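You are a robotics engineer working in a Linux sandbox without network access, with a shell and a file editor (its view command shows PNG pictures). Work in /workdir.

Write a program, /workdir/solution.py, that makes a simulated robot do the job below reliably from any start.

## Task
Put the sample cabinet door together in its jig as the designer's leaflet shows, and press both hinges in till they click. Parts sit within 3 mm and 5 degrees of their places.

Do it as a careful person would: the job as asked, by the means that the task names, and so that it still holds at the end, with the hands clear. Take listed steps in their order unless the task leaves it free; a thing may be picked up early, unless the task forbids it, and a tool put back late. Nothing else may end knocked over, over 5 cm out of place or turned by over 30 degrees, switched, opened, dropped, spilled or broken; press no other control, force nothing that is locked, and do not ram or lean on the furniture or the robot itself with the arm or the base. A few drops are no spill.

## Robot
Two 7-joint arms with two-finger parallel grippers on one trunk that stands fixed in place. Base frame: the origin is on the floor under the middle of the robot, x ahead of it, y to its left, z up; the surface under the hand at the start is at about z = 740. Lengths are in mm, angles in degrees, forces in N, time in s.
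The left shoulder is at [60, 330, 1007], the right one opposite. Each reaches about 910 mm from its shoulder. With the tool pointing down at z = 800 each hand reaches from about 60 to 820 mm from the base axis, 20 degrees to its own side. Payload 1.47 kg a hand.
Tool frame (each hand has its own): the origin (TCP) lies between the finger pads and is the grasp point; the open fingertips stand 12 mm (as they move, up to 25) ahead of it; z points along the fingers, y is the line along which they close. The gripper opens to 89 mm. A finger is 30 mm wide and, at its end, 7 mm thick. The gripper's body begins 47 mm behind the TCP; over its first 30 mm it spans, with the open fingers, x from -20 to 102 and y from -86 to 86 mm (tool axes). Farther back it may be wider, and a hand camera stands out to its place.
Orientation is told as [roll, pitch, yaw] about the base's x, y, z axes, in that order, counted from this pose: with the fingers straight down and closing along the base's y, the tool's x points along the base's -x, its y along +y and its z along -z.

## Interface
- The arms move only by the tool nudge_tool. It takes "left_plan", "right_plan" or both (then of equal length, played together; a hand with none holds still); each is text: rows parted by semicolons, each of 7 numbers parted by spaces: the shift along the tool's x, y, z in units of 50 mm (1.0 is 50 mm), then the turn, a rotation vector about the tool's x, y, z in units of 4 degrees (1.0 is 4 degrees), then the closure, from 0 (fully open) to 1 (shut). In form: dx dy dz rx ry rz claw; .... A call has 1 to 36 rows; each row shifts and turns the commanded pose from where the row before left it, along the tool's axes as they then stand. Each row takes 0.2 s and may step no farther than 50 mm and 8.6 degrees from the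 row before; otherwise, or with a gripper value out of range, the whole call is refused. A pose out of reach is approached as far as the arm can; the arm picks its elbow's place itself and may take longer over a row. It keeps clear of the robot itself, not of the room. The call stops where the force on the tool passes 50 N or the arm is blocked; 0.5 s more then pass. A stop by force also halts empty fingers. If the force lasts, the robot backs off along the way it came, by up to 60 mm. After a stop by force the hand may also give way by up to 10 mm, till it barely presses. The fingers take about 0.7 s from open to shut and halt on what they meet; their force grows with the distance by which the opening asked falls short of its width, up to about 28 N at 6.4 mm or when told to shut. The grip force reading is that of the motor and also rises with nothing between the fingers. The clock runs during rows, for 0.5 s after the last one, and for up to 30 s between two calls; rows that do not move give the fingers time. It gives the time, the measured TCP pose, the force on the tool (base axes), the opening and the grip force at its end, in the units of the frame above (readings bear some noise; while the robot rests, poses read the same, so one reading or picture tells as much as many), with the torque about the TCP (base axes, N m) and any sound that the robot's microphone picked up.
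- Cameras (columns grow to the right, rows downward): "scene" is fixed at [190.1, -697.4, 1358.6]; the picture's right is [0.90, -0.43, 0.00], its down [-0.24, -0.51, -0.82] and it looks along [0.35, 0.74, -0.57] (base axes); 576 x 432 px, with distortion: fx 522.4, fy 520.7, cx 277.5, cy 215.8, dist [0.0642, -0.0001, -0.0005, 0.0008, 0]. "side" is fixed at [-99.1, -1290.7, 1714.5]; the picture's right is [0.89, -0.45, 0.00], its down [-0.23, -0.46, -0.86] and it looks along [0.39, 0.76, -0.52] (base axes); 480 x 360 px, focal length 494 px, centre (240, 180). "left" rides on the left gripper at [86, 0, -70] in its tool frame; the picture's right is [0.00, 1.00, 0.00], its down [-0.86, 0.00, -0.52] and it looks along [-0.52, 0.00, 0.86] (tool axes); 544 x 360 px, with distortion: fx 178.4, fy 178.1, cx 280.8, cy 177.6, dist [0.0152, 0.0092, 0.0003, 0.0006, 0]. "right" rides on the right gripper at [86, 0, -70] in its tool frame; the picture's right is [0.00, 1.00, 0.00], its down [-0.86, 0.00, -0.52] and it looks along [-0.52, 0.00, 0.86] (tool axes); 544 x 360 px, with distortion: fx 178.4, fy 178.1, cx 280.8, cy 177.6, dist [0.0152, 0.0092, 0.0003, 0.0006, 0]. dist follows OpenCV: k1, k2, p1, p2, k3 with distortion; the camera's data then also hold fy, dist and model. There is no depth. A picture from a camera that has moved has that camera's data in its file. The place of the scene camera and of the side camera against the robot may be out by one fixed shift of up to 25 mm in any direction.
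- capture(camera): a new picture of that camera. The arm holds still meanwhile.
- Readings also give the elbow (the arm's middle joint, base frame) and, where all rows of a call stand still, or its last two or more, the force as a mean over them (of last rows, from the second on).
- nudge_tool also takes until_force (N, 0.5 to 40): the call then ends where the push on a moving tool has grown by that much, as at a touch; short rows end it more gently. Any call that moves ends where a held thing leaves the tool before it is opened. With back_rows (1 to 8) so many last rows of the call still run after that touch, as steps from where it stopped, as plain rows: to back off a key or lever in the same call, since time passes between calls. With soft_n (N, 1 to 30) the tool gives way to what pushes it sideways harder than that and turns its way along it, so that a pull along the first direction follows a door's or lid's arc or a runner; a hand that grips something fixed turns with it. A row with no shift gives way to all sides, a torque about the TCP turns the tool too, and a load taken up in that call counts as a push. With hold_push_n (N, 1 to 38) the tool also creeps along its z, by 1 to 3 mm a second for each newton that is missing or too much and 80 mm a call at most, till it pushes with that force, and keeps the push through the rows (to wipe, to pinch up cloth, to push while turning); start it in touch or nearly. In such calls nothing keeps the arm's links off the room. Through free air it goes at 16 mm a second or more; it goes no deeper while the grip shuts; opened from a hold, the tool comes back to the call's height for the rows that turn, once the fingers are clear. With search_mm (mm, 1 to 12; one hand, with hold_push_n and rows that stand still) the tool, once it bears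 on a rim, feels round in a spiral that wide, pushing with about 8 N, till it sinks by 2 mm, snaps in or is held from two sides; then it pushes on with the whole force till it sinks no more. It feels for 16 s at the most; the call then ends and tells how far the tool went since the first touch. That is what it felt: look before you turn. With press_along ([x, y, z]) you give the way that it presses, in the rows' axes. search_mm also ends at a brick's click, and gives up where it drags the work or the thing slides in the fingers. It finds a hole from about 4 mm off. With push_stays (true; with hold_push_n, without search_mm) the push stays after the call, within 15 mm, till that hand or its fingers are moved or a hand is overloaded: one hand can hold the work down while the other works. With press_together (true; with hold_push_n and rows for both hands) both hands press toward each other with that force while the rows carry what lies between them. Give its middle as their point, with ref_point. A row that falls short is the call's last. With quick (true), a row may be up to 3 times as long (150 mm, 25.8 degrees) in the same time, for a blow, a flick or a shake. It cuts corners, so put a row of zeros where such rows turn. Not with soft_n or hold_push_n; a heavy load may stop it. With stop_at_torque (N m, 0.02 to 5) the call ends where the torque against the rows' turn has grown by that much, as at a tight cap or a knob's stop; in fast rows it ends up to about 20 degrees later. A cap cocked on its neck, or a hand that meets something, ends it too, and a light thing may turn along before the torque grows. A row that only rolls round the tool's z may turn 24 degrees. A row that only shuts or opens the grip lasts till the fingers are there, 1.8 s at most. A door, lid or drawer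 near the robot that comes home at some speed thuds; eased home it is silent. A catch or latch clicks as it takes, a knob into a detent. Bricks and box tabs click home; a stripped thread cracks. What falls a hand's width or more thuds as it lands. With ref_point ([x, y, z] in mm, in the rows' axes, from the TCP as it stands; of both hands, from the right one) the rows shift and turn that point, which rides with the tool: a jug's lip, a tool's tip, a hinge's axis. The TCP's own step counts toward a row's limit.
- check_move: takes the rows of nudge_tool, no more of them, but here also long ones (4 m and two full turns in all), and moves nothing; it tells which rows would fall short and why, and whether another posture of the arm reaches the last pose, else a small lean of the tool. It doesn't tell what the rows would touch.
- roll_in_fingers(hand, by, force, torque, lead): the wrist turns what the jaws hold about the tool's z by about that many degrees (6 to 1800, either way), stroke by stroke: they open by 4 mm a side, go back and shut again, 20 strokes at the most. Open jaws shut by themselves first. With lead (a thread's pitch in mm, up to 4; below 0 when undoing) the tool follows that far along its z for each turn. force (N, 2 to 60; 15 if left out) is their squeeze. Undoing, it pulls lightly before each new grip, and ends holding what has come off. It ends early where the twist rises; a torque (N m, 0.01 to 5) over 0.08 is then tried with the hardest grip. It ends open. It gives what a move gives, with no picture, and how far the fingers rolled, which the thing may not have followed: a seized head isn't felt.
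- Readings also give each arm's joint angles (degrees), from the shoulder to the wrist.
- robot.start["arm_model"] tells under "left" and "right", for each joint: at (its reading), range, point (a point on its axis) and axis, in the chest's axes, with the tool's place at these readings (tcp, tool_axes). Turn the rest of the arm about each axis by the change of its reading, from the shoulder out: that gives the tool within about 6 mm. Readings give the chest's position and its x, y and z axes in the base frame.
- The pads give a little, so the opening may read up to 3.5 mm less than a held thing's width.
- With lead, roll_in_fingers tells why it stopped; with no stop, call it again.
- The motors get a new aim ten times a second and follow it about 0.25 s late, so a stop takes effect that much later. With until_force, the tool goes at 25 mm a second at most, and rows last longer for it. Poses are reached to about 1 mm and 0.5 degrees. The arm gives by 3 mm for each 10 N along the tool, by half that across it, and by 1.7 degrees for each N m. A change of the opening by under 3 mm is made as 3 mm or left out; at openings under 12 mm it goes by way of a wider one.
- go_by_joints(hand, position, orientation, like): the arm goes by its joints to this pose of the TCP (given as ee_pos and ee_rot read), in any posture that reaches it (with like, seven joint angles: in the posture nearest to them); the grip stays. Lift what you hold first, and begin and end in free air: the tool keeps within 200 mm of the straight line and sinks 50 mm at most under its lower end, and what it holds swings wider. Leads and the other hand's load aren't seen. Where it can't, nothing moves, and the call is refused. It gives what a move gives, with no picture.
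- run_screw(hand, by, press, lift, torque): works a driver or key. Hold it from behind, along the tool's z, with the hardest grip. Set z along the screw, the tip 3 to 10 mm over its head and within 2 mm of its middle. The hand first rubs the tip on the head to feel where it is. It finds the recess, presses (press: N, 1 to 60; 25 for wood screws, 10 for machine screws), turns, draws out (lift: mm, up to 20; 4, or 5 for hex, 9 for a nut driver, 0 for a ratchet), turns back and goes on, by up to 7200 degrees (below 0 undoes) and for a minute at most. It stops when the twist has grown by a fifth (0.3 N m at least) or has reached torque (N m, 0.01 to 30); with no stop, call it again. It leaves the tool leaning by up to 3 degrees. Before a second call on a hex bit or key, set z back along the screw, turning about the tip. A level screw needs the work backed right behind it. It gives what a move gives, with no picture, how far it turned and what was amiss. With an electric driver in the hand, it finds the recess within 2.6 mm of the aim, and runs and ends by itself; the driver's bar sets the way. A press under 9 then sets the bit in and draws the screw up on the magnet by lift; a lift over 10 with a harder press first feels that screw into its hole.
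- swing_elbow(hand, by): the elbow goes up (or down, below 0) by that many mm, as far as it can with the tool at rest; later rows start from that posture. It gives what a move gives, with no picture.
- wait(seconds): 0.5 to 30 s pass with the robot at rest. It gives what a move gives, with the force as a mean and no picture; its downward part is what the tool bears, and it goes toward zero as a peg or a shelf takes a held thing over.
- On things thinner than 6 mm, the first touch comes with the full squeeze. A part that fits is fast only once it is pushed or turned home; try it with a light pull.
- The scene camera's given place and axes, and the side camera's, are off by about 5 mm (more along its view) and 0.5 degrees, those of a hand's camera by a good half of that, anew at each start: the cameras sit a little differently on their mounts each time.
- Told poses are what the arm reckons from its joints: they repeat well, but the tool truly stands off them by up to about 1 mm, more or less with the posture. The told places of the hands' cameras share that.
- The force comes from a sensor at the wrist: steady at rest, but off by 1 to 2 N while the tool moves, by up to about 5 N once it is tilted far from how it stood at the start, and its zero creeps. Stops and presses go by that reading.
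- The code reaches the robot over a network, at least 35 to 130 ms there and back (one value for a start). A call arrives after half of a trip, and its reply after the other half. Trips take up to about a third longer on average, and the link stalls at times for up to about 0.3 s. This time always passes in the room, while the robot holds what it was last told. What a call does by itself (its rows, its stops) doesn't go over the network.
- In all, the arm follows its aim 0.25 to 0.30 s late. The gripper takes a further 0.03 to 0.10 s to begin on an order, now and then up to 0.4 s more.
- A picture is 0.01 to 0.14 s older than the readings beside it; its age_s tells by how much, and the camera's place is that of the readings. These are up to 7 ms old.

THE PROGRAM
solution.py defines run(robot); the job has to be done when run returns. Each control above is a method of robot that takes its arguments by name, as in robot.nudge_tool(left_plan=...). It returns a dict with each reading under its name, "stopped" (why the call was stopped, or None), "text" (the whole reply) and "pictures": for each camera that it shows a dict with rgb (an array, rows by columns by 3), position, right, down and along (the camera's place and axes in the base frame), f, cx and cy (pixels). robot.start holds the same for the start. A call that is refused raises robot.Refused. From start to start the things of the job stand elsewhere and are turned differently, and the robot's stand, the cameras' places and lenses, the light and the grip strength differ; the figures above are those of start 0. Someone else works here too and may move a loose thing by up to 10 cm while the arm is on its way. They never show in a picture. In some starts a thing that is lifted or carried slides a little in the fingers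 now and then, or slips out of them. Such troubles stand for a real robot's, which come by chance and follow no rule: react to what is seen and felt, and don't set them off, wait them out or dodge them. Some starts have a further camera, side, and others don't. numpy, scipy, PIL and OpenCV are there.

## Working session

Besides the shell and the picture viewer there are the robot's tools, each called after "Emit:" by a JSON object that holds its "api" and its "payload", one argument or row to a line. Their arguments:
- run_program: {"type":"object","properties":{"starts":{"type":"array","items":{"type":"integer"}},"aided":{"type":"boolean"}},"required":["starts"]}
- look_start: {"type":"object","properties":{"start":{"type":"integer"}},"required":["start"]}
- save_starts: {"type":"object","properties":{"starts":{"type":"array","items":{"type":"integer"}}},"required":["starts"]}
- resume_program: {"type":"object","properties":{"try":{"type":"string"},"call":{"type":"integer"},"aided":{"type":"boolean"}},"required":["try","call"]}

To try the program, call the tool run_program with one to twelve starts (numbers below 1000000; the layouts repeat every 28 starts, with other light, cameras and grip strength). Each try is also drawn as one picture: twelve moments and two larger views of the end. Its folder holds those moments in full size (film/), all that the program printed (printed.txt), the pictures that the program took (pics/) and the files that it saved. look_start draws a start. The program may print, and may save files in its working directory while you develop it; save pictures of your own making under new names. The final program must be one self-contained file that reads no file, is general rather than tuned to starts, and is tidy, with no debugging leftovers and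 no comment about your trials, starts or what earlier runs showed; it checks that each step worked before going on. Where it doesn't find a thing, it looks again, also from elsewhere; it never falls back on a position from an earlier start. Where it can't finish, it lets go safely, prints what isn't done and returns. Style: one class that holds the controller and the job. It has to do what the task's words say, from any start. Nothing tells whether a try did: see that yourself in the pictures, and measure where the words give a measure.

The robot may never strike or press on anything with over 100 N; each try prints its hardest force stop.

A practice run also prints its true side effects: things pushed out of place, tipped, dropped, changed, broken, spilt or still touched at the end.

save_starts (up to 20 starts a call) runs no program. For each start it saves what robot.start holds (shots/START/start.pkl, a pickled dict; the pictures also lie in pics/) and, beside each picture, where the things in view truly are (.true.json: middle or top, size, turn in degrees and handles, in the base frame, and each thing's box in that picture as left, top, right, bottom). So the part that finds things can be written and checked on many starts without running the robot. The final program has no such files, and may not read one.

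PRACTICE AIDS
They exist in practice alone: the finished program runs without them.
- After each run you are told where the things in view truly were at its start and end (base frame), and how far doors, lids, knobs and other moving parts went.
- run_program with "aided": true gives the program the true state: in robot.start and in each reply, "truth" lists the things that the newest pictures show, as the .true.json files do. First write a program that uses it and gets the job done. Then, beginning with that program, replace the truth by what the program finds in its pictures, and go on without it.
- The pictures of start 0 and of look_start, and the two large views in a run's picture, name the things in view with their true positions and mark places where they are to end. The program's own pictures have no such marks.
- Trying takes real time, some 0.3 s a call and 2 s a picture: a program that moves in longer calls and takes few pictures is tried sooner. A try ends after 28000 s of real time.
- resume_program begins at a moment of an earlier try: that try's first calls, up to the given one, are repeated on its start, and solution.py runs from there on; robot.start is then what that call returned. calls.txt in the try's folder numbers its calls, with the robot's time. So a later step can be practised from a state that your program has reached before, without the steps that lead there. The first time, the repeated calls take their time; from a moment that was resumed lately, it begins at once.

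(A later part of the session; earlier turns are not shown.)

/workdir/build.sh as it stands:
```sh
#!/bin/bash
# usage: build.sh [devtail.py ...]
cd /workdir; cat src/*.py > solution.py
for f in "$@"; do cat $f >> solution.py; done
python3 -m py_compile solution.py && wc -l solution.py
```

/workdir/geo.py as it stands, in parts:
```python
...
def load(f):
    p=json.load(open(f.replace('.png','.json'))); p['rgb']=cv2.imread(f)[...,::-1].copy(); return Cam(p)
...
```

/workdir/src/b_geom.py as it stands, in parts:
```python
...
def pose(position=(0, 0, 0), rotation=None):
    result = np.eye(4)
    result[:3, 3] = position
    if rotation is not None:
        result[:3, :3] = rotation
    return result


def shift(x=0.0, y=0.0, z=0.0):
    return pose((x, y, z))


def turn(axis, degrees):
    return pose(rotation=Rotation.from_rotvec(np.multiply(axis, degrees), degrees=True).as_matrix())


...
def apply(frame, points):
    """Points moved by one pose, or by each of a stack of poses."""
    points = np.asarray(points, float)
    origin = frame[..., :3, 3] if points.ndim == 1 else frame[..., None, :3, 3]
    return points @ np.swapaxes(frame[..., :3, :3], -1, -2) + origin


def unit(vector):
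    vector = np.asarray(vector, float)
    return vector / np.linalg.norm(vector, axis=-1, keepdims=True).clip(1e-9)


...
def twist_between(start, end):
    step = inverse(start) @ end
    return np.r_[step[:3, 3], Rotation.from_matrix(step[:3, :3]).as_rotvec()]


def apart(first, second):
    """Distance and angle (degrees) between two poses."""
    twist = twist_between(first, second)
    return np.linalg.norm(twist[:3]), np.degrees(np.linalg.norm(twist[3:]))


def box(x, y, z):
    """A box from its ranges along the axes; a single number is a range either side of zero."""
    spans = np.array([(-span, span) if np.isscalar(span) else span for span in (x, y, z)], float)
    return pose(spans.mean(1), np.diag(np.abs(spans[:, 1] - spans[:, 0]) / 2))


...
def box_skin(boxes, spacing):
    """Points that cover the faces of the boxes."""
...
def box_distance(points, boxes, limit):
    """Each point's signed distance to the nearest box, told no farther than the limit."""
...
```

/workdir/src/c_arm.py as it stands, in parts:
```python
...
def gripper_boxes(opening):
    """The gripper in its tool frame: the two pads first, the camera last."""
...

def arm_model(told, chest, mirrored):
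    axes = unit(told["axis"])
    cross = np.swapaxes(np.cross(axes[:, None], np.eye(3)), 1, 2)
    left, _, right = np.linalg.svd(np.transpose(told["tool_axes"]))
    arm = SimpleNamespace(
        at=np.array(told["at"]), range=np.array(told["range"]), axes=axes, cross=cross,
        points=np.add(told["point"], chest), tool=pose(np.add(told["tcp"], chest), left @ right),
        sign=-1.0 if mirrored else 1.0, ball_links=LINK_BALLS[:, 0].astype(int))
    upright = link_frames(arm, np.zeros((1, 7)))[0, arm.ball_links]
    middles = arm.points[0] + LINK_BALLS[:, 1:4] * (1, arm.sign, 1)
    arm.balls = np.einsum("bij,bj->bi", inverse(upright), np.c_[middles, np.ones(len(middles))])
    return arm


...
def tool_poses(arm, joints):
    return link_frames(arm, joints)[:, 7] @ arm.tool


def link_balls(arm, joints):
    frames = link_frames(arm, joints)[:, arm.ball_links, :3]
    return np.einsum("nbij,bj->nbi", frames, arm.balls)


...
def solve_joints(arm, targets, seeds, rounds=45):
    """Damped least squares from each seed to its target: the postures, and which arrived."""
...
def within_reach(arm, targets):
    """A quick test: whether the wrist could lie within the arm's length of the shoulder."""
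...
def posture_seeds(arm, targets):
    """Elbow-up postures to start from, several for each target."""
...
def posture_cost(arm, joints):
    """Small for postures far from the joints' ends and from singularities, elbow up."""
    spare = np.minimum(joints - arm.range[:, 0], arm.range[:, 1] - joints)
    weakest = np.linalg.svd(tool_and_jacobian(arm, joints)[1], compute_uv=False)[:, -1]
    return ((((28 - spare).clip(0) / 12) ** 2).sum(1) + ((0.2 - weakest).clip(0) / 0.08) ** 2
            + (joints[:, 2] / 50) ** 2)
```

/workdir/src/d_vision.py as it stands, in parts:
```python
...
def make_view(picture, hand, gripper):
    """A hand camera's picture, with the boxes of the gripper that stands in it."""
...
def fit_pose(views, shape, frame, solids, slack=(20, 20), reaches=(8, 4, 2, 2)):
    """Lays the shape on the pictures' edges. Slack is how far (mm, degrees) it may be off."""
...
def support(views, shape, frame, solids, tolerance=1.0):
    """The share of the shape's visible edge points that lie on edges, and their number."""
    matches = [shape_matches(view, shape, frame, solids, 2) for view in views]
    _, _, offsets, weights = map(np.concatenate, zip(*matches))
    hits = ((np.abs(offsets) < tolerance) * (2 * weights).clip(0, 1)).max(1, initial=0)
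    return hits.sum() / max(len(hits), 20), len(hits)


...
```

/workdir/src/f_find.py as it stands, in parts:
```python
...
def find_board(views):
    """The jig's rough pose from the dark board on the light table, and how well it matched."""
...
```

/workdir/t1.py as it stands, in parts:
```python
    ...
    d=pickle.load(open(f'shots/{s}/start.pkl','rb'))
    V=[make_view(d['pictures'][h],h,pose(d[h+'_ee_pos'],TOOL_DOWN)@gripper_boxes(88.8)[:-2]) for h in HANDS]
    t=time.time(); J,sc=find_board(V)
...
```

```bash
cd /workdir; cat > src/m_control.py <<'E'


# ------------------------------------------------------------------------------------ the robot

class DoorAssembler:
    """Moves the arms, keeps track of the parts and builds the door."""

    def __init__(self, robot):
        self.robot = robot
        self.reading = robot.start
        self.arms = {hand: arm_model(robot.start["arm_model"][hand], robot.start["chest position"],
                                     hand == "left") for hand in HANDS}
        self.closure = dict.fromkeys(HANDS, 0.0)
        self.held = dict.fromkeys(HANDS)
        self.corrections = {hand: np.eye(4) for hand in HANDS}
        self.random = np.random.default_rng(0)
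        self.jig = None
        self.leaflet = None
        self.parts = []

    # ---- readings and plain moves

    def tool(self, hand):
        angles = Rotation.from_euler("xyz", self.reading[f"{hand}_ee_rot"], degrees=True)
        return pose(self.reading[f"{hand}_ee_pos"], angles.as_matrix() @ TOOL_DOWN)

    def joints(self, hand):
        return np.array(self.reading[f"{hand}_joint angles"], float)

    def opening(self, hand):
        return self.reading[f"{hand}_opening"]

    def force(self, hand):
        return np.array(self.reading[f"{hand}_wrist_force"], float)

    def nudge(self, hand, rows, **options):
        """Plays rows of shift (mm) and turn (degrees) in tool axes; tells if the call stopped."""
        plan = ";".join(" ".join(f"{value:.5f}" for value in (*row[:3] / 50, *row[3:] / 4,
                                                              self.closure[hand]))
                        for row in np.array(rows, float))
        self.reading = self.robot.nudge_tool(**{f"{hand}_plan": plan}, **options)
        return bool(self.reading["stopped"])

    def slide(self, hand, target, step=20.0, **options):
        """Goes straight to the target in rows of at most step mm; tells if the call stopped."""
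        start = self.tool(hand)
        twist = twist_between(start, target)
        count = int(min(36, 1 + max(np.linalg.norm(twist[:3]) / step,
                                    np.degrees(np.linalg.norm(twist[3:])) / 4)))
        rows = [np.r_[Rotation.from_rotvec(twist[3:] * row / count).inv().apply(twist[:3]),
                      np.degrees(twist[3:])] / count for row in range(count)]
        return self.nudge(hand, rows, **options)

    def settle(self, hand, target, within=0.3):
        for _ in range(3):
            distance, angle = apart(self.tool(hand), target)
            if distance < within and angle < within / 2:
                break
            self.slide(hand, target)

    def set_opening(self, hand, opening):
        self.closure[hand] = float(np.clip(1 - opening / FULL_OPENING, 0, 1))
        self.nudge(hand, np.zeros((1, 6)))

    # ---- keeping clear

    def fixtures(self):
        return self.jig @ np.concatenate([JIG.solids, RACKS])

    def part_solids(self, without=None):
        return np.concatenate([NO_BOXES] + [part.pose @ part.shape.solids for part in self.parts
                                            if part is not without and part.hand is None])

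    def obstacles(self, without=None):
        return np.concatenate([self.jig @ ROOM, TRUNK, self.fixtures(), self.leaflet,
                               self.part_solids(without)])

    def hand_solids(self, hand):
        """The gripper and what it holds, in the tool's frame."""
        solids, part = gripper_boxes(self.opening(hand)), self.held[hand]
        return solids if part is None else np.concatenate([solids, part.grip @ part.shape.solids])

    def arm_clearance(self, hand, joints, obstacles):
        """For each posture, how near the links come to the obstacles and to the other arm."""
        other = other_hand(hand)
        balls, radii = link_balls(self.arms[hand], joints)[:, 3:], LINK_BALLS[3:, 4]
        others = link_balls(self.arms[other], self.joints(other)[None])[0]
        solids = np.concatenate([obstacles, self.tool(other) @ self.hand_solids(other)])
        gaps = np.linalg.norm(balls[:, :, None] - others, axis=-1) - LINK_BALLS[:, 4] - 10
        return (np.minimum(box_distance(balls, solids, 100), gaps.min(2)) - radii).min(1)

    def path_clearance(self, hand, joints, obstacles):
        """The same for the whole arm with its gripper and load."""
        arm, other = self.arms[hand], other_hand(hand)
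        skin = apply(tool_poses(arm, joints), box_skin(self.hand_solids(hand), 20))
        solids = np.concatenate([obstacles, self.tool(other) @ self.hand_solids(other)])
        others = link_balls(self.arms[other], self.joints(other)[None])
        balls = np.concatenate([link_balls(arm, joints)[:, :15], others.repeat(len(joints), 0)], 1)
        gaps = (np.linalg.norm(skin[:, ::7, None] - balls[:, None], axis=-1)
                - np.r_[LINK_BALLS[:15, 4], LINK_BALLS[:, 4]] - 10)
        return np.min([box_distance(skin, solids, 40).min(1), gaps.min((1, 2)),
                       self.arm_clearance(hand, joints, obstacles)], axis=0)

    def postures(self, hand, targets, obstacles, travel=0.0):
        """For each tool pose the best clear posture and its cost, infinite where there is none."""
        arm, targets = self.arms[hand], np.asarray(targets)
        best, costs = np.zeros((len(targets), 7)), np.full(len(targets), np.inf)
        near = np.flatnonzero(within_reach(arm, targets))
        if len(near):
            seeds = posture_seeds(arm, targets[near])
            seeds = np.concatenate([seeds, np.tile(self.joints(hand), (len(near), 1, 1))], 1)
            joints, arrived = solve_joints(arm, targets[near].repeat(seeds.shape[1], 0),
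                                           seeds.reshape(-1, 7))
            room = self.arm_clearance(hand, joints, obstacles)
            cost = (posture_cost(arm, joints) + ((35 - room).clip(0) / 15) ** 2
                    + travel * np.abs(joints - self.joints(hand)).max(1) / 100)
            cost = np.where(arrived & (room > 12), cost, np.inf).reshape(len(near), -1)
            best[near] = joints.reshape(len(near), -1, 7)[np.arange(len(near)), cost.argmin(1)]
            costs[near] = cost.min(1)
        return best, costs

    def route(self, hand, goal):
        """Postures that lead to the goal on clear, straight joint moves, or None."""
        arm, start, obstacles = self.arms[hand], self.joints(hand), self.obstacles()
        ends = np.array([start, goal])
        at_ends = self.path_clearance(hand, ends, obstacles)

        def clear(first, second):
            path = np.linspace(first, second, 3 + int(np.abs(second - first).max() / 3))
            away = np.abs(path[:, None] - ends).max(2)
            wanted = np.minimum(22, (at_ends - 1.5 + 0.5 * (away - 2).clip(0)).min(1))
            return (self.path_clearance(hand, path, obstacles) > wanted).all()

        if clear(start, goal):
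            return [goal]
        tools = tool_poses(arm, ends)
        for height, back in ((60, 0), (130, 40), (220, 100)):
            raised, arrived = solve_joints(arm, shift(-back, 0, height) @ tools, ends)
            if not (arrived.all() and clear(start, raised[0]) and clear(raised[1], goal)):
                continue
            if clear(*raised):
                return [*raised, goal]
            for _ in range(25):
                between = np.clip(raised.mean(0) + self.random.normal(0, (15, 20, 10, 20, 40, 30, 20)),
                                  arm.range[:, 0] + 10, arm.range[:, 1] - 10)
                if clear(raised[0], between) and clear(between, raised[1]):
                    return [raised[0], between, raised[1], goal]
        return None

    def swing(self, hand, goal, splits=3):
        """One straight joint move, halved while it is long or the robot refuses it."""
        start = self.joints(hand)
        if np.abs(goal - start)[:6].max() < 50 or not splits:
            target = tool_poses(self.arms[hand], goal[None])[0]
            angles = Rotation.from_matrix(target[:3, :3] @ TOOL_DOWN).as_euler("xyz", degrees=True)
            try:
                self.reading = self.robot.go_by_joints(
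                    hand=hand, position=target[:3, 3].tolist(), orientation=angles.tolist(),
                    like=goal.tolist())
                return not self.reading["stopped"]
            except self.robot.Refused:
                if not splits:
                    return False
        return self.swing(hand, (start + goal) / 2, splits - 1) and self.swing(hand, goal, splits - 1)

    def travel(self, hand, goal):
        """Takes the arm to a posture through free air; tells if it arrived."""
        route = self.route(hand, goal)
        return route is not None and all(self.swing(hand, posture) for posture in route)

    def reach_any(self, hand, targets, penalties=0.0):
        """Goes to the most convenient of the tool poses and gives its index, or None."""
        obstacles = self.obstacles()
        joints, costs = self.postures(hand, targets, obstacles, travel=1.0)
        costs = np.where(self.path_clearance(hand, joints, obstacles) > 12, costs + penalties, np.inf)
        for index in np.argsort(costs)[:4]:
            if np.isfinite(costs[index]) and self.travel(hand, joints[index]):
                return index
        return None

    def park(self, hand):
        sign = self.arms[hand].sign
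        self.reach_any(hand, [shift(x, -y * sign, 1080) @ turn(Z, -yaw * sign) @ pose(rotation=TOOL_DOWN)
                              for x, y in ((300, 300), (330, 260)) for yaw in range(45, 320, 45)])

    # ---- looking

    def view_of(self, hand, picture):
        view = make_view(picture, hand, self.tool(hand) @ gripper_boxes(self.opening(hand))[:-2])
        view.camera = view.told @ self.corrections[hand]
        view.tool = self.tool(hand)
        return view

    def snap(self, hand):
        return self.view_of(hand, self.robot.capture(camera=hand)["pictures"][hand])

    def look_at(self, hand, point, distance, yaws, leans=(0, 15, 30)):
        """A picture of the point with the tool at one of the yaws, leaning out as need be."""
        outward = unit(np.cross(Z, point - self.arms[hand].points[0]))
        sight = apply(CAMERA_MOUNT, unit((0, -0.3, 1)) * distance)
        choices = list(itertools.product(yaws, leans))
        targets = [pose(point) @ turn(outward, -lean) @ turn(Z, yaw) @ pose(rotation=TOOL_DOWN)
                   @ pose(-sight) for yaw, lean in choices]
        if self.reach_any(hand, targets, np.array([lean / 10 for _, lean in choices])) is None:
            return None
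        return self.snap(hand)
E
cat >> src/b_geom.py <<'E'


def other_hand(hand):
    return HANDS[1 - HANDS.index(hand)]
E
cat > dev/log.py <<'E'


import pickle, time as _time
class Tap:
    """dev: logs every call"""
    def __init__(s, robot):
        s.r=robot; s.start=robot.start; s.Refused=robot.Refused; s.n=0; s.f=open('trace.txt','w'); s.t0=_time.time()
    def __getattr__(s,name):
        def call(**kw):
            try: r=getattr(s.r,name)(**kw)
            except s.Refused as x:
                print(f'-- refused {name} {x}',file=s.f,flush=True); raise
            s.n+=1
            h=kw.get('hand') or kw.get('camera') or ('left' if 'left_plan' in kw else 'right')
            o={k:v for k,v in kw.items() if not k.endswith('_plan') and k not in('hand','camera','position','orientation','like')}
            if name=='capture': print(f'#{s.n} capture {h}',file=s.f,flush=True)
            else:
                extra=[l for l in r['text'].split('\n') if not l.startswith(('t:','left_','right_','chest','left joints','right joints','stops so far'))]
                print(f"#{s.n} t{r['t']:.0f}/{_time.time()-s.t0:.0f} {name[:5]} {h} {o or ''} p{r[h+'_ee_pos']} F{r[h+'_wrist_force']} o{r[h+'_opening']}",
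                      *( [np.round(r[h+'_joint angles']).astype(int), 'dq %.0f'%np.abs(np.array(kw['like'])-r[h+'_joint angles']).max()] if 'like' in kw else []),*[e[:230] for e in extra],file=s.f,flush=True)
            return r
        return call
def slim(v):
    d=dict(vars(v)); d['image']=np.clip(v.image,0,255).round().astype(np.uint8); return d
np.set_printoptions(suppress=True,precision=2,linewidth=170,legacy='1.25')
E
cat > dev/survey0.py <<'E'
def run(robot):
    A=DoorAssembler(Tap(robot))
    V=[A.view_of(h,robot.start['pictures'][h]) for h in HANDS]
    J,_=find_board(V)
    fits=[fit_pose(V,JIG,J@shift(0,dy),NO_BOXES,((20,20,5),(.2,.2,3)),(4,3,2)) for dy in (0,-40,-20,20,40)]
    A.jig=max(fits,key=lambda T:support(V,JIG,T,NO_BOXES)[0])
    A.leaflet=np.array([A.jig@shift(235,0,-9)@turn(Y,28)@box((0,20),240,(0,320)),A.jig@box((-240,240),(-450,400),(0,100))])
    for x,y,yaw,d in [(0,60,0,260),(0,130,90,220),(0,300,180,260),(0,100,180,220),(0,100,270,220)]:
        V.append(A.look_at('left',apply(A.jig,(x,y,20)),d,[yaw,yaw+20 if yaw<180 else yaw-20]))
    A.park('left')
    for x,y,yaw,d in [(60,-150,0,280),(0,-230,-90,260),(-110,-290,180,250),(110,-290,180,250),(110,-60,180,250),(-110,-60,180,250),(0,-150,90,260)]:
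        V.append(A.look_at('right',apply(A.jig,(x,y,20)),d,[yaw,yaw-20 if yaw<=0 else yaw+20]))
    print([v is not None for v in V])
    pickle.dump([slim(v) for v in V if v],open('views.pkl','wb'))
E
./build.sh dev/log.py dev/survey0.py
```

```text
752 solution.py
```

Emit:
{"api": "run_program", "payload": {
  "starts": [2,22],
  "aided": true
}}

```text
start 2: the program ran to its end; ended at 38 s after 31 calls; force stops 0; side effects: none; picture: runs/007_start2/film.png
truly, at the start (base frame, mm): end rail middle [646.0, -187.0, 791.0], turned -129.0 degrees; middle rail middle [510.0, -300.0, 780.0], turned -95.0 degrees; end rail middle [753.0, -121.0, 760.0], turned 154.0 degrees; beadboard slat middle [485.0, 280.0, 769.0], turned -90.0 degrees; beadboard slat middle [593.0, 280.0, 769.0], turned -90.0 degrees; beadboard slat middle [755.0, 280.0, 769.0], turned -90.0 degrees; beadboard slat middle [539.0, 280.0, 769.0], turned -90.0 degrees; beadboard slat middle [647.0, 280.0, 769.0], turned -90.0 degrees; beadboard slat middle [701.0, 280.0, 769.0], turned -90.0 degrees; hinge stile middle [495.0, -30.0, 771.0], turned -89.0 degrees; barrel hinge middle [481.0, -306.0, 756.0], turned 175.0 degrees; barrel hinge middle [747.0, -343.0, 756.0], turned 129.0 degrees; knob stile middle [600.0, -30.0, 771.0], turned -90.0 degrees; door kit board middle [625.0, -30.0, 756.0], turned -90.0 degrees
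truly, at the end (base frame, mm): end rail middle [646.0, -187.0, 791.0], turned -129.0 degrees; middle rail middle [510.0, -300.0, 780.0], turned -95.0 degrees; end rail middle [753.0, -121.0, 760.0], turned 154.0 degrees; beadboard slat middle [485.0, 280.0, 769.0], turned -90.0 degrees; beadboard slat middle [593.0, 280.0, 769.0], turned -90.0 degrees; beadboard slat middle [755.0, 280.0, 769.0], turned -90.0 degrees; beadboard slat middle [539.0, 280.0, 769.0], turned -90.0 degrees; beadboard slat middle [647.0, 280.0, 769.0], turned -90.0 degrees; beadboard slat middle [701.0, 280.0, 769.0], turned -90.0 degrees; hinge stile middle [495.0, -30.0, 771.0], turned -89.0 degrees; barrel hinge middle [481.0, -306.0, 756.0], turned 175.0 degrees; barrel hinge middle [747.0, -343.0, 756.0], turned 129.0 degrees; knob stile middle [600.0, -30.0, 771.0], turned -90.0 degrees; door kit board middle [625.0, -30.0, 756.0], turned -90.0 degrees; door leaflet middle [939.0, 51.0, 873.0], turned -90.0 degrees
truly, parts that move: drink can ring pull turns from 0 (shut) to 100 (open) degrees: -0 at the start, -0 to -0 on the way, -0 at the end
[True, True, True, True, True, True, True, True, True, True, True, True, True, True]

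start 22: the program ran to its end; ended at 32 s after 28 calls; force stops 0; side effects: none; picture: runs/007_start22/film.png
truly, at the start (base frame, mm): end rail middle [615.0, -404.0, 760.0], turned 7.0 degrees; middle rail middle [591.0, -171.0, 771.0], turned 18.0 degrees; end rail middle [687.0, -182.0, 760.0], turned 168.0 degrees; beadboard slat middle [385.0, 280.0, 769.0], turned -90.0 degrees; beadboard slat middle [493.0, 280.0, 769.0], turned -90.0 degrees; beadboard slat middle [655.0, 280.0, 769.0], turned -90.0 degrees; beadboard slat middle [439.0, 280.0, 769.0], turned -90.0 degrees; beadboard slat middle [547.0, 280.0, 769.0], turned -90.0 degrees; beadboard slat middle [601.0, 280.0, 769.0], turned -90.0 degrees; hinge stile middle [395.0, -30.0, 771.0], turned -89.0 degrees; barrel hinge middle [636.0, -108.0, 756.0], turned -114.0 degrees; barrel hinge middle [286.0, -284.0, 747.0], turned -174.0 degrees; knob stile middle [500.0, -30.0, 771.0], turned -90.0 degrees; door kit board middle [525.0, -30.0, 756.0], turned -90.0 degrees
truly, at the end (base frame, mm): end rail middle [615.0, -404.0, 760.0], turned 7.0 degrees; middle rail middle [591.0, -171.0, 771.0], turned 18.0 degrees; end rail middle [687.0, -182.0, 760.0], turned 168.0 degrees; beadboard slat middle [385.0, 280.0, 769.0], turned -90.0 degrees; beadboard slat middle [493.0, 280.0, 769.0], turned -90.0 degrees; beadboard slat middle [655.0, 280.0, 769.0], turned -90.0 degrees; beadboard slat middle [439.0, 280.0, 769.0], turned -90.0 degrees; beadboard slat middle [547.0, 280.0, 769.0], turned -90.0 degrees; beadboard slat middle [601.0, 280.0, 769.0], turned -90.0 degrees; hinge stile middle [395.0, -30.0, 771.0], turned -89.0 degrees; barrel hinge middle [636.0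, -108.0, 756.0], turned -114.0 degrees; barrel hinge middle [286.0, -284.0, 747.0], turned -174.0 degrees; knob stile middle [500.0, -30.0, 771.0], turned -90.0 degrees; door kit board middle [525.0, -30.0, 756.0], turned -90.0 degrees; door leaflet middle [847.0, -83.0, 873.0], turned -89.0 degrees
[True, True, True, True, True, True, True, True, True, True, True, True, True, True]
```

```bash
cd /workdir && ls -la . src dev runs && wc -l src/*.py dev/*.py
```

```text
.:
total 108
drwxr-xr-x 10 agent agent  4096 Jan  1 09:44 .
drwxr-xr-x 22 root  root   4096 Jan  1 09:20 ..
drwxr-xr-x  2 agent agent  4096 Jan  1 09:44 __pycache__
-rwxr-xr-x  1 agent agent   188 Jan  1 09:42 build.sh
drwxr-xr-x  2 agent agent  4096 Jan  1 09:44 dev
-rw-r--r--  1 agent agent  1638 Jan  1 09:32 geo.py
-rw-r--r--  1 agent agent  1266 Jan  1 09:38 meas.py
-rw-r--r--  1 agent agent   777 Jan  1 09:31 mont.py
drwxr-xr-x  2 agent agent  4096 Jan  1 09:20 pics
drwxr-xr-x  8 agent agent  4096 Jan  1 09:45 runs
drwxr-xr-x 30 agent agent  4096 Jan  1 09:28 shots
-rw-r--r--  1 agent agent 37062 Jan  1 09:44 solution.py
drwxr-xr-x  2 agent agent  4096 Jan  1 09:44 src
drwxr-xr-x  3 agent agent  4096 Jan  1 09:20 start0
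-rw-r--r--  1 agent agent   708 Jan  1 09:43 t1.py
-rw-r--r--  1 agent agent   241 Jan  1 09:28 truth.py
drwxr-xr-x  2 agent agent  4096 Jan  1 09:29 v

dev:
total 28
drwxr-xr-x  2 agent agent 4096 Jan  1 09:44 .
drwxr-xr-x 10 agent agent 4096 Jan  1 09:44 ..
-rw-r--r--  1 agent agent 1613 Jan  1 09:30 base0.py
-rw-r--r--  1 agent agent 1599 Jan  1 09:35 ex2.py
-rw-r--r--  1 agent agent 1533 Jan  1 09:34 kin0.py
-rw-r--r--  1 agent agent 1506 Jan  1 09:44 log.py
-rw-r--r--  1 agent agent  991 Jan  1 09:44 survey0.py

runs:
total 32
drwxr-xr-x  8 agent agent 4096 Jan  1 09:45 .
drwxr-xr-x 10 agent agent 4096 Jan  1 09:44 ..
drwxr-xr-x  4 agent agent 4096 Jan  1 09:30 003_start0
drwxr-xr-x  4 agent agent 4096 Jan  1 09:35 004_start20
drwxr-xr-x  4 agent agent 4096 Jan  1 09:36 005_start20
drwxr-xr-x  4 agent agent 4096 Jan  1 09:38 006_start24
drwxr-xr-x  4 agent agent 4096 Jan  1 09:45 007_start2
drwxr-xr-x  4 agent agent 4096 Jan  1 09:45 007_start22

src:
total 60
drwxr-xr-x  2 agent agent  4096 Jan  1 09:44 .
drwxr-xr-x 10 agent agent  4096 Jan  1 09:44 ..
-rw-r--r--  1 agent agent   564 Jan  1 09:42 a_const.py
-rw-r--r--  1 agent agent  4747 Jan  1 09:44 b_geom.py
-rw-r--r--  1 agent agent  6664 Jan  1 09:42 c_arm.py
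-rw-r--r--  1 agent agent  8651 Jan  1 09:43 d_vision.py
-rw-r--r--  1 agent agent  1762 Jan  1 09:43 e_shapes.py
-rw-r--r--  1 agent agent  1608 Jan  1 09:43 f_find.py
-rw-r--r--  1 agent agent 10569 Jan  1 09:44 m_control.py
   16 src/a_const.py
  124 src/b_geom.py
  135 src/c_arm.py
  167 src/d_vision.py
   37 src/e_shapes.py
   28 src/f_find.py
  206 src/m_control.py
   34 dev/base0.py
   28 dev/ex2.py
   27 dev/kin0.py
   25 dev/log.py
   14 dev/survey0.py
  841 total
```

```bash
cd /workdir && cat src/a_const.py src/b_geom.py src/c_arm.py
```

```text
"""Assembles the sample cabinet door in its jig and presses both hinges in.

Lengths are in mm. A pose is a 4x4 matrix. A box is a pose whose axes are scaled to its half
sizes, so a pose times a stack of boxes moves them. The jig's frame has its origin on the board
under the middle of the knob stile, x away from the robot and y toward the knob.
"""
import itertools
from types import SimpleNamespace

import cv2
import numpy as np
from scipy.spatial.transform import Rotation

HANDS = ("left", "right")
X, Y, Z = np.eye(3)
TOOL_DOWN = np.diag([-1.0, 1.0, -1.0])


# ------------------------------------------------------------------------------------ geometry

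def pose(position=(0, 0, 0), rotation=None):
    result = np.eye(4)
    result[:3, 3] = position
    if rotation is not None:
        result[:3, :3] = rotation
    return result


def shift(x=0.0, y=0.0, z=0.0):
    return pose((x, y, z))


def turn(axis, degrees):
    return pose(rotation=Rotation.from_rotvec(np.multiply(axis, degrees), degrees=True).as_matrix())


def inverse(frame):
    return np.linalg.inv(frame)


def apply(frame, points):
    """Points moved by one pose, or by each of a stack of poses."""
    points = np.asarray(points, float)
    origin = frame[..., :3, 3] if points.ndim == 1 else frame[..., None, :3, 3]
    return points @ np.swapaxes(frame[..., :3, :3], -1, -2) + origin


def unit(vector):
    vector = np.asarray(vector, float)
    return vector / np.linalg.norm(vector, axis=-1, keepdims=True).clip(1e-9)


def twisted(frame, twist):
    """The pose shifted along, and turned (radians) about, its own axes."""
    return frame @ pose(twist[:3], Rotation.from_rotvec(twist[3:]).as_matrix())


def twist_between(start, end):
    step = inverse(start) @ end
    return np.r_[step[:3, 3], Rotation.from_matrix(step[:3, :3]).as_rotvec()]


def apart(first, second):
    """Distance and angle (degrees) between two poses."""
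    twist = twist_between(first, second)
    return np.linalg.norm(twist[:3]), np.degrees(np.linalg.norm(twist[3:]))


def box(x, y, z):
    """A box from its ranges along the axes; a single number is a range either side of zero."""
    spans = np.array([(-span, span) if np.isscalar(span) else span for span in (x, y, z)], float)
    return pose(spans.mean(1), np.diag(np.abs(spans[:, 1] - spans[:, 0]) / 2))


def box_parts(boxes):
    half = np.linalg.norm(boxes[..., :3, :3], axis=-2)
    return boxes[..., :3, 3], boxes[..., :3, :3] / half[..., None, :], half


def box_skin(boxes, spacing):
    """Points that cover the faces of the boxes."""
    points = []
    for solid in boxes:
        half = box_parts(solid)[2]
        ticks = [np.linspace(-1, 1, int(np.ceil(2 * h / spacing)) + 1) for h in half]
        grid = np.stack(np.meshgrid(*ticks), -1).reshape(-1, 3)
        points.append(apply(solid, grid[np.abs(grid).max(1) == 1]))
    return np.concatenate(points)


def box_distance(points, boxes, limit):
    """Each point's signed distance to the nearest box, told no farther than the limit."""
    flat = np.ascontiguousarray(points.reshape(-1, 3).T, np.float32)
    nearest = np.full(flat.shape[1], limit, np.float32)
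    low, high = flat.min(1), flat.max(1)
    for centre, axes, half in zip(*box_parts(boxes)):
        extent = np.abs(axes) @ half + limit
        if (centre - extent > high).any() or (centre + extent < low).any():
            continue
        near = np.flatnonzero(flat[2] < np.float32(centre[2] + extent[2]))
        for axis in (1, 0):
            near = near[np.abs(flat[axis, near] - np.float32(centre[axis])) < extent[axis]]
        over = np.abs(axes.T @ (flat[:, near] - centre[:, None])) - half[:, None]
        distance = np.linalg.norm(over.clip(0), axis=0) + over.max(0, initial=-np.inf).clip(max=0)
        nearest[near] = np.minimum(nearest[near], distance)
    return nearest.reshape(points.shape[:-1])


def hidden(eye, points, boxes, grow=0.0):
    """Which points the boxes hide from the eye."""
    if not len(boxes) or not len(points):
        return np.zeros(len(points), bool)
    centre, axes, half = box_parts(boxes)
    start = np.einsum("bi,bij->bj", eye - centre, axes)[:, :, None]
    way = np.swapaxes(axes, 1, 2) @ (points - eye).T
    way[np.abs(way) < 1e-9] = 1e-9
    middle, spread = -start / way, (half + grow)[:, :, None] / np.abs(way)
    enter, leave = (middle - spread).max(1), (middle + spread).min(1)
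    return ((enter < leave) & (enter < 1) & (enter > 0)).any(0)


def box_edges(solid, top_only=False):
    corners = np.array(list(itertools.product((-1, 1), repeat=3)))
    pairs = [(a, b) for a, b in itertools.combinations(corners, 2)
             if (a != b).sum() == 1 and (not top_only or a[2] == b[2] == 1)]
    return apply(solid, np.reshape(pairs, (-1, 3))).reshape(-1, 2, 3)


def edge_samples(edges, spacing):
    """Points along the edges, clear of their ends, with the edges' directions."""
    points, tangents = [], []
    for start, end in edges:
        count = max(1, round(np.linalg.norm(end - start) / spacing))
        points.append(start + ((np.arange(count) + 1) / (count + 1))[:, None] * (end - start))
        tangents.append(np.tile(unit(end - start), (count, 1)))
    return np.concatenate(points), np.concatenate(tangents)


def other_hand(hand):
    return HANDS[1 - HANDS.index(hand)]


# ------------------------------------------------------------------------------------- the arms

# Balls that fill the links of the upright right arm: joints before the link, middle from the
# shoulder, radius. The left arm is its mirror image.
LINK_BALLS = np.array([
    (0, 0, 0, -200, 62), (0, 0, 0, -100, 55), (1, 0, 0, 0, 58), (2, 0, 70, 0, 52),
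    (2, 0, 70, 90, 50), (2, 0, 10, 140, 52), (3, 0, 0, 200, 52), (3, 45, 55, 250, 48),
    (3, 52, 55, 293, 48), (4, 52, -10, 293, 48), (4, 52, -78, 293, 46), (4, 15, -78, 345, 44),
    (4, -25, -70, 400, 46), (4, -25, 0, 415, 50), (5, -25, 0, 490, 47), (5, -25, -45, 545, 40),
    (5, -25, -58, 590, 36), (5, -25, -55, 635, 42), (6, -25, 5, 635, 46), (6, -65, 0, 635, 46),
    (6, -101, 0, 625, 47), (6, -101, 0, 680, 44), (7, -101, 0, 720, 48)], float)
ARM_REACH = 649.0
WRIST_LENGTH, WRIST_OFFSET = 247.0, 76.0
FULL_OPENING = 88.8


def fingertip(opening):
    """How far the fingertips stand ahead of the TCP."""
    return np.sqrt(55.0 ** 2 - (opening / 2 - 9) ** 2) - 29.9


def gripper_boxes(opening):
    """The gripper in its tool frame: the two pads first, the camera last."""
    gap, tip = opening / 2, fingertip(opening)
    fingers = [((-15, 15), (gap, gap + 7), (tip - 38, tip)),
               ((-12, 12), (gap + 5, gap + 9.5), (tip - 38, tip - 9)),
               ((-15, 15), (gap - 1, gap + 21), (tip - 62, tip - 36)),
               ((-9, 9), (gap + 10, gap + 40), (-90, tip - 50))]
    solids = [box(x, np.multiply(side, y), z) for x, y, z in fingers for side in (-1, 1)]
    return np.array(solids + [
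        box(21, 50, (-80, -47)), box(31, 50, (-115, -80)), box(38, 48, (-150, -115)),
        box((-60, -30), 16, (-135, -82)), box((30, 85), 7, (-140, -85)),
        box((73, 110), 16, (-100, -58))])


def arm_model(told, chest, mirrored):
    axes = unit(told["axis"])
    cross = np.swapaxes(np.cross(axes[:, None], np.eye(3)), 1, 2)
    left, _, right = np.linalg.svd(np.transpose(told["tool_axes"]))
    arm = SimpleNamespace(
        at=np.array(told["at"]), range=np.array(told["range"]), axes=axes, cross=cross,
        points=np.add(told["point"], chest), tool=pose(np.add(told["tcp"], chest), left @ right),
        sign=-1.0 if mirrored else 1.0, ball_links=LINK_BALLS[:, 0].astype(int))
    upright = link_frames(arm, np.zeros((1, 7)))[0, arm.ball_links]
    middles = arm.points[0] + LINK_BALLS[:, 1:4] * (1, arm.sign, 1)
    arm.balls = np.einsum("bij,bj->bi", inverse(upright), np.c_[middles, np.ones(len(middles))])
    return arm


def link_frames(arm, joints):
    """For each posture, how the base and each of the seven links has moved from the told one."""
    angles = np.radians(joints - arm.at)[..., None, None]
    rotations = (np.eye(3) + np.sin(angles) * arm.cross
                 + (1 - np.cos(angles)) * (arm.cross @ arm.cross))
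    frames = np.tile(np.eye(4), (len(joints), 8, 1, 1))
    frames[:, 1:, :3, :3] = rotations
    frames[:, 1:, :3, 3] = arm.points - np.einsum("njab,jb->nja", rotations, arm.points)
    for link in range(2, 8):
        frames[:, link] = frames[:, link - 1] @ frames[:, link]
    return frames


def tool_poses(arm, joints):
    return link_frames(arm, joints)[:, 7] @ arm.tool


def link_balls(arm, joints):
    frames = link_frames(arm, joints)[:, arm.ball_links, :3]
    return np.einsum("nbij,bj->nbi", frames, arm.balls)


def tool_and_jacobian(arm, joints):
    """The tool's poses and their Jacobians, with 300 mm counted as one radian."""
    frames = link_frames(arm, joints)
    tool = frames[:, 7] @ arm.tool
    axes = np.einsum("njab,jb->nja", frames[:, :7, :3, :3], arm.axes)
    points = np.einsum("njab,jb->nja", frames[:, :7, :3, :3], arm.points) + frames[:, :7, :3, 3]
    linear = np.cross(axes, tool[:, None, :3, 3] - points) / 300
    return tool, np.swapaxes(np.concatenate([linear, axes], 2), 1, 2)


def solve_joints(arm, targets, seeds, rounds=45):
    """Damped least squares from each seed to its target: the postures, and which arrived."""
    joints = np.array(seeds, float)
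    arrived = np.zeros(len(joints), bool)
    for _ in range(rounds):
        busy = np.flatnonzero(~arrived)
        if not len(busy):
            break
        tool, jacobian = tool_and_jacobian(arm, joints[busy])
        goal = targets[busy]
        error = np.c_[(goal[:, :3, 3] - tool[:, :3, 3]) / 300, Rotation.from_matrix(
            goal[:, :3, :3] @ np.swapaxes(tool[:, :3, :3], 1, 2)).as_rotvec()]
        arrived[busy] = np.linalg.norm(error, axis=1) < 1e-3
        transposed = np.swapaxes(jacobian, 1, 2)
        step = (transposed @ np.linalg.solve(jacobian @ transposed + 1e-3 * np.eye(6),
                                             error[..., None]))[..., 0]
        step *= np.minimum(1, 0.4 / np.abs(step).max(1, keepdims=True).clip(1e-9))
        joints[busy] = np.clip(joints[busy] + np.degrees(step),
                               arm.range[:, 0] + 6, arm.range[:, 1] - 6)
    return joints, arrived


def within_reach(arm, targets):
    """A quick test: whether the wrist could lie within the arm's length of the shoulder."""
    along = targets[:, :3, 2]
    offset = targets[:, :3, 3] - WRIST_LENGTH * along - arm.points[0]
    ahead = np.einsum("ni,ni->n", offset, along)
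    aside = np.linalg.norm(offset - ahead[:, None] * along, axis=1)
    return np.hypot(ahead, aside - WRIST_OFFSET) < ARM_REACH - 4


def posture_seeds(arm, targets):
    """Elbow-up postures to start from, several for each target."""
    wrist = targets[:, :3, 3] - WRIST_LENGTH * targets[:, :3, 2] - arm.points[0]
    heading = arm.sign * np.degrees(np.arctan2(wrist[:, 1], wrist[:, 0]))
    shapes = np.array([(-0.7 * elbow, 25, elbow, 100, roll, bend, 0) for elbow in (0, -35, 35)
                       for roll, bend in ((0, 60), (0, -35), (105, 70), (-105, 70))], float)
    seeds = np.tile(shapes, (len(targets), 1, 1))
    seeds[..., 0] += heading[:, None]
    tools = tool_poses(arm, seeds.reshape(-1, 7)).reshape(len(targets), -1, 4, 4)
    left = np.swapaxes(tools[..., :3, :3], -1, -2) @ targets[:, None, :3, :3]
    roll = np.arctan2(left[..., 1, 0] - left[..., 0, 1], left[..., 0, 0] + left[..., 1, 1])
    seeds[..., 6] = np.clip(arm.sign * np.degrees(roll), -160, 160)
    return seeds


def posture_cost(arm, joints):
    """Small for postures far from the joints' ends and from singularities, elbow up."""
    spare = np.minimum(joints - arm.range[:, 0], arm.range[:, 1] - joints)
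    weakest = np.linalg.svd(tool_and_jacobian(arm, joints)[1], compute_uv=False)[:, -1]
    return ((((28 - spare).clip(0) / 12) ** 2).sum(1) + ((0.2 - weakest).clip(0) / 0.08) ** 2
            + (joints[:, 2] / 50) ** 2)
```

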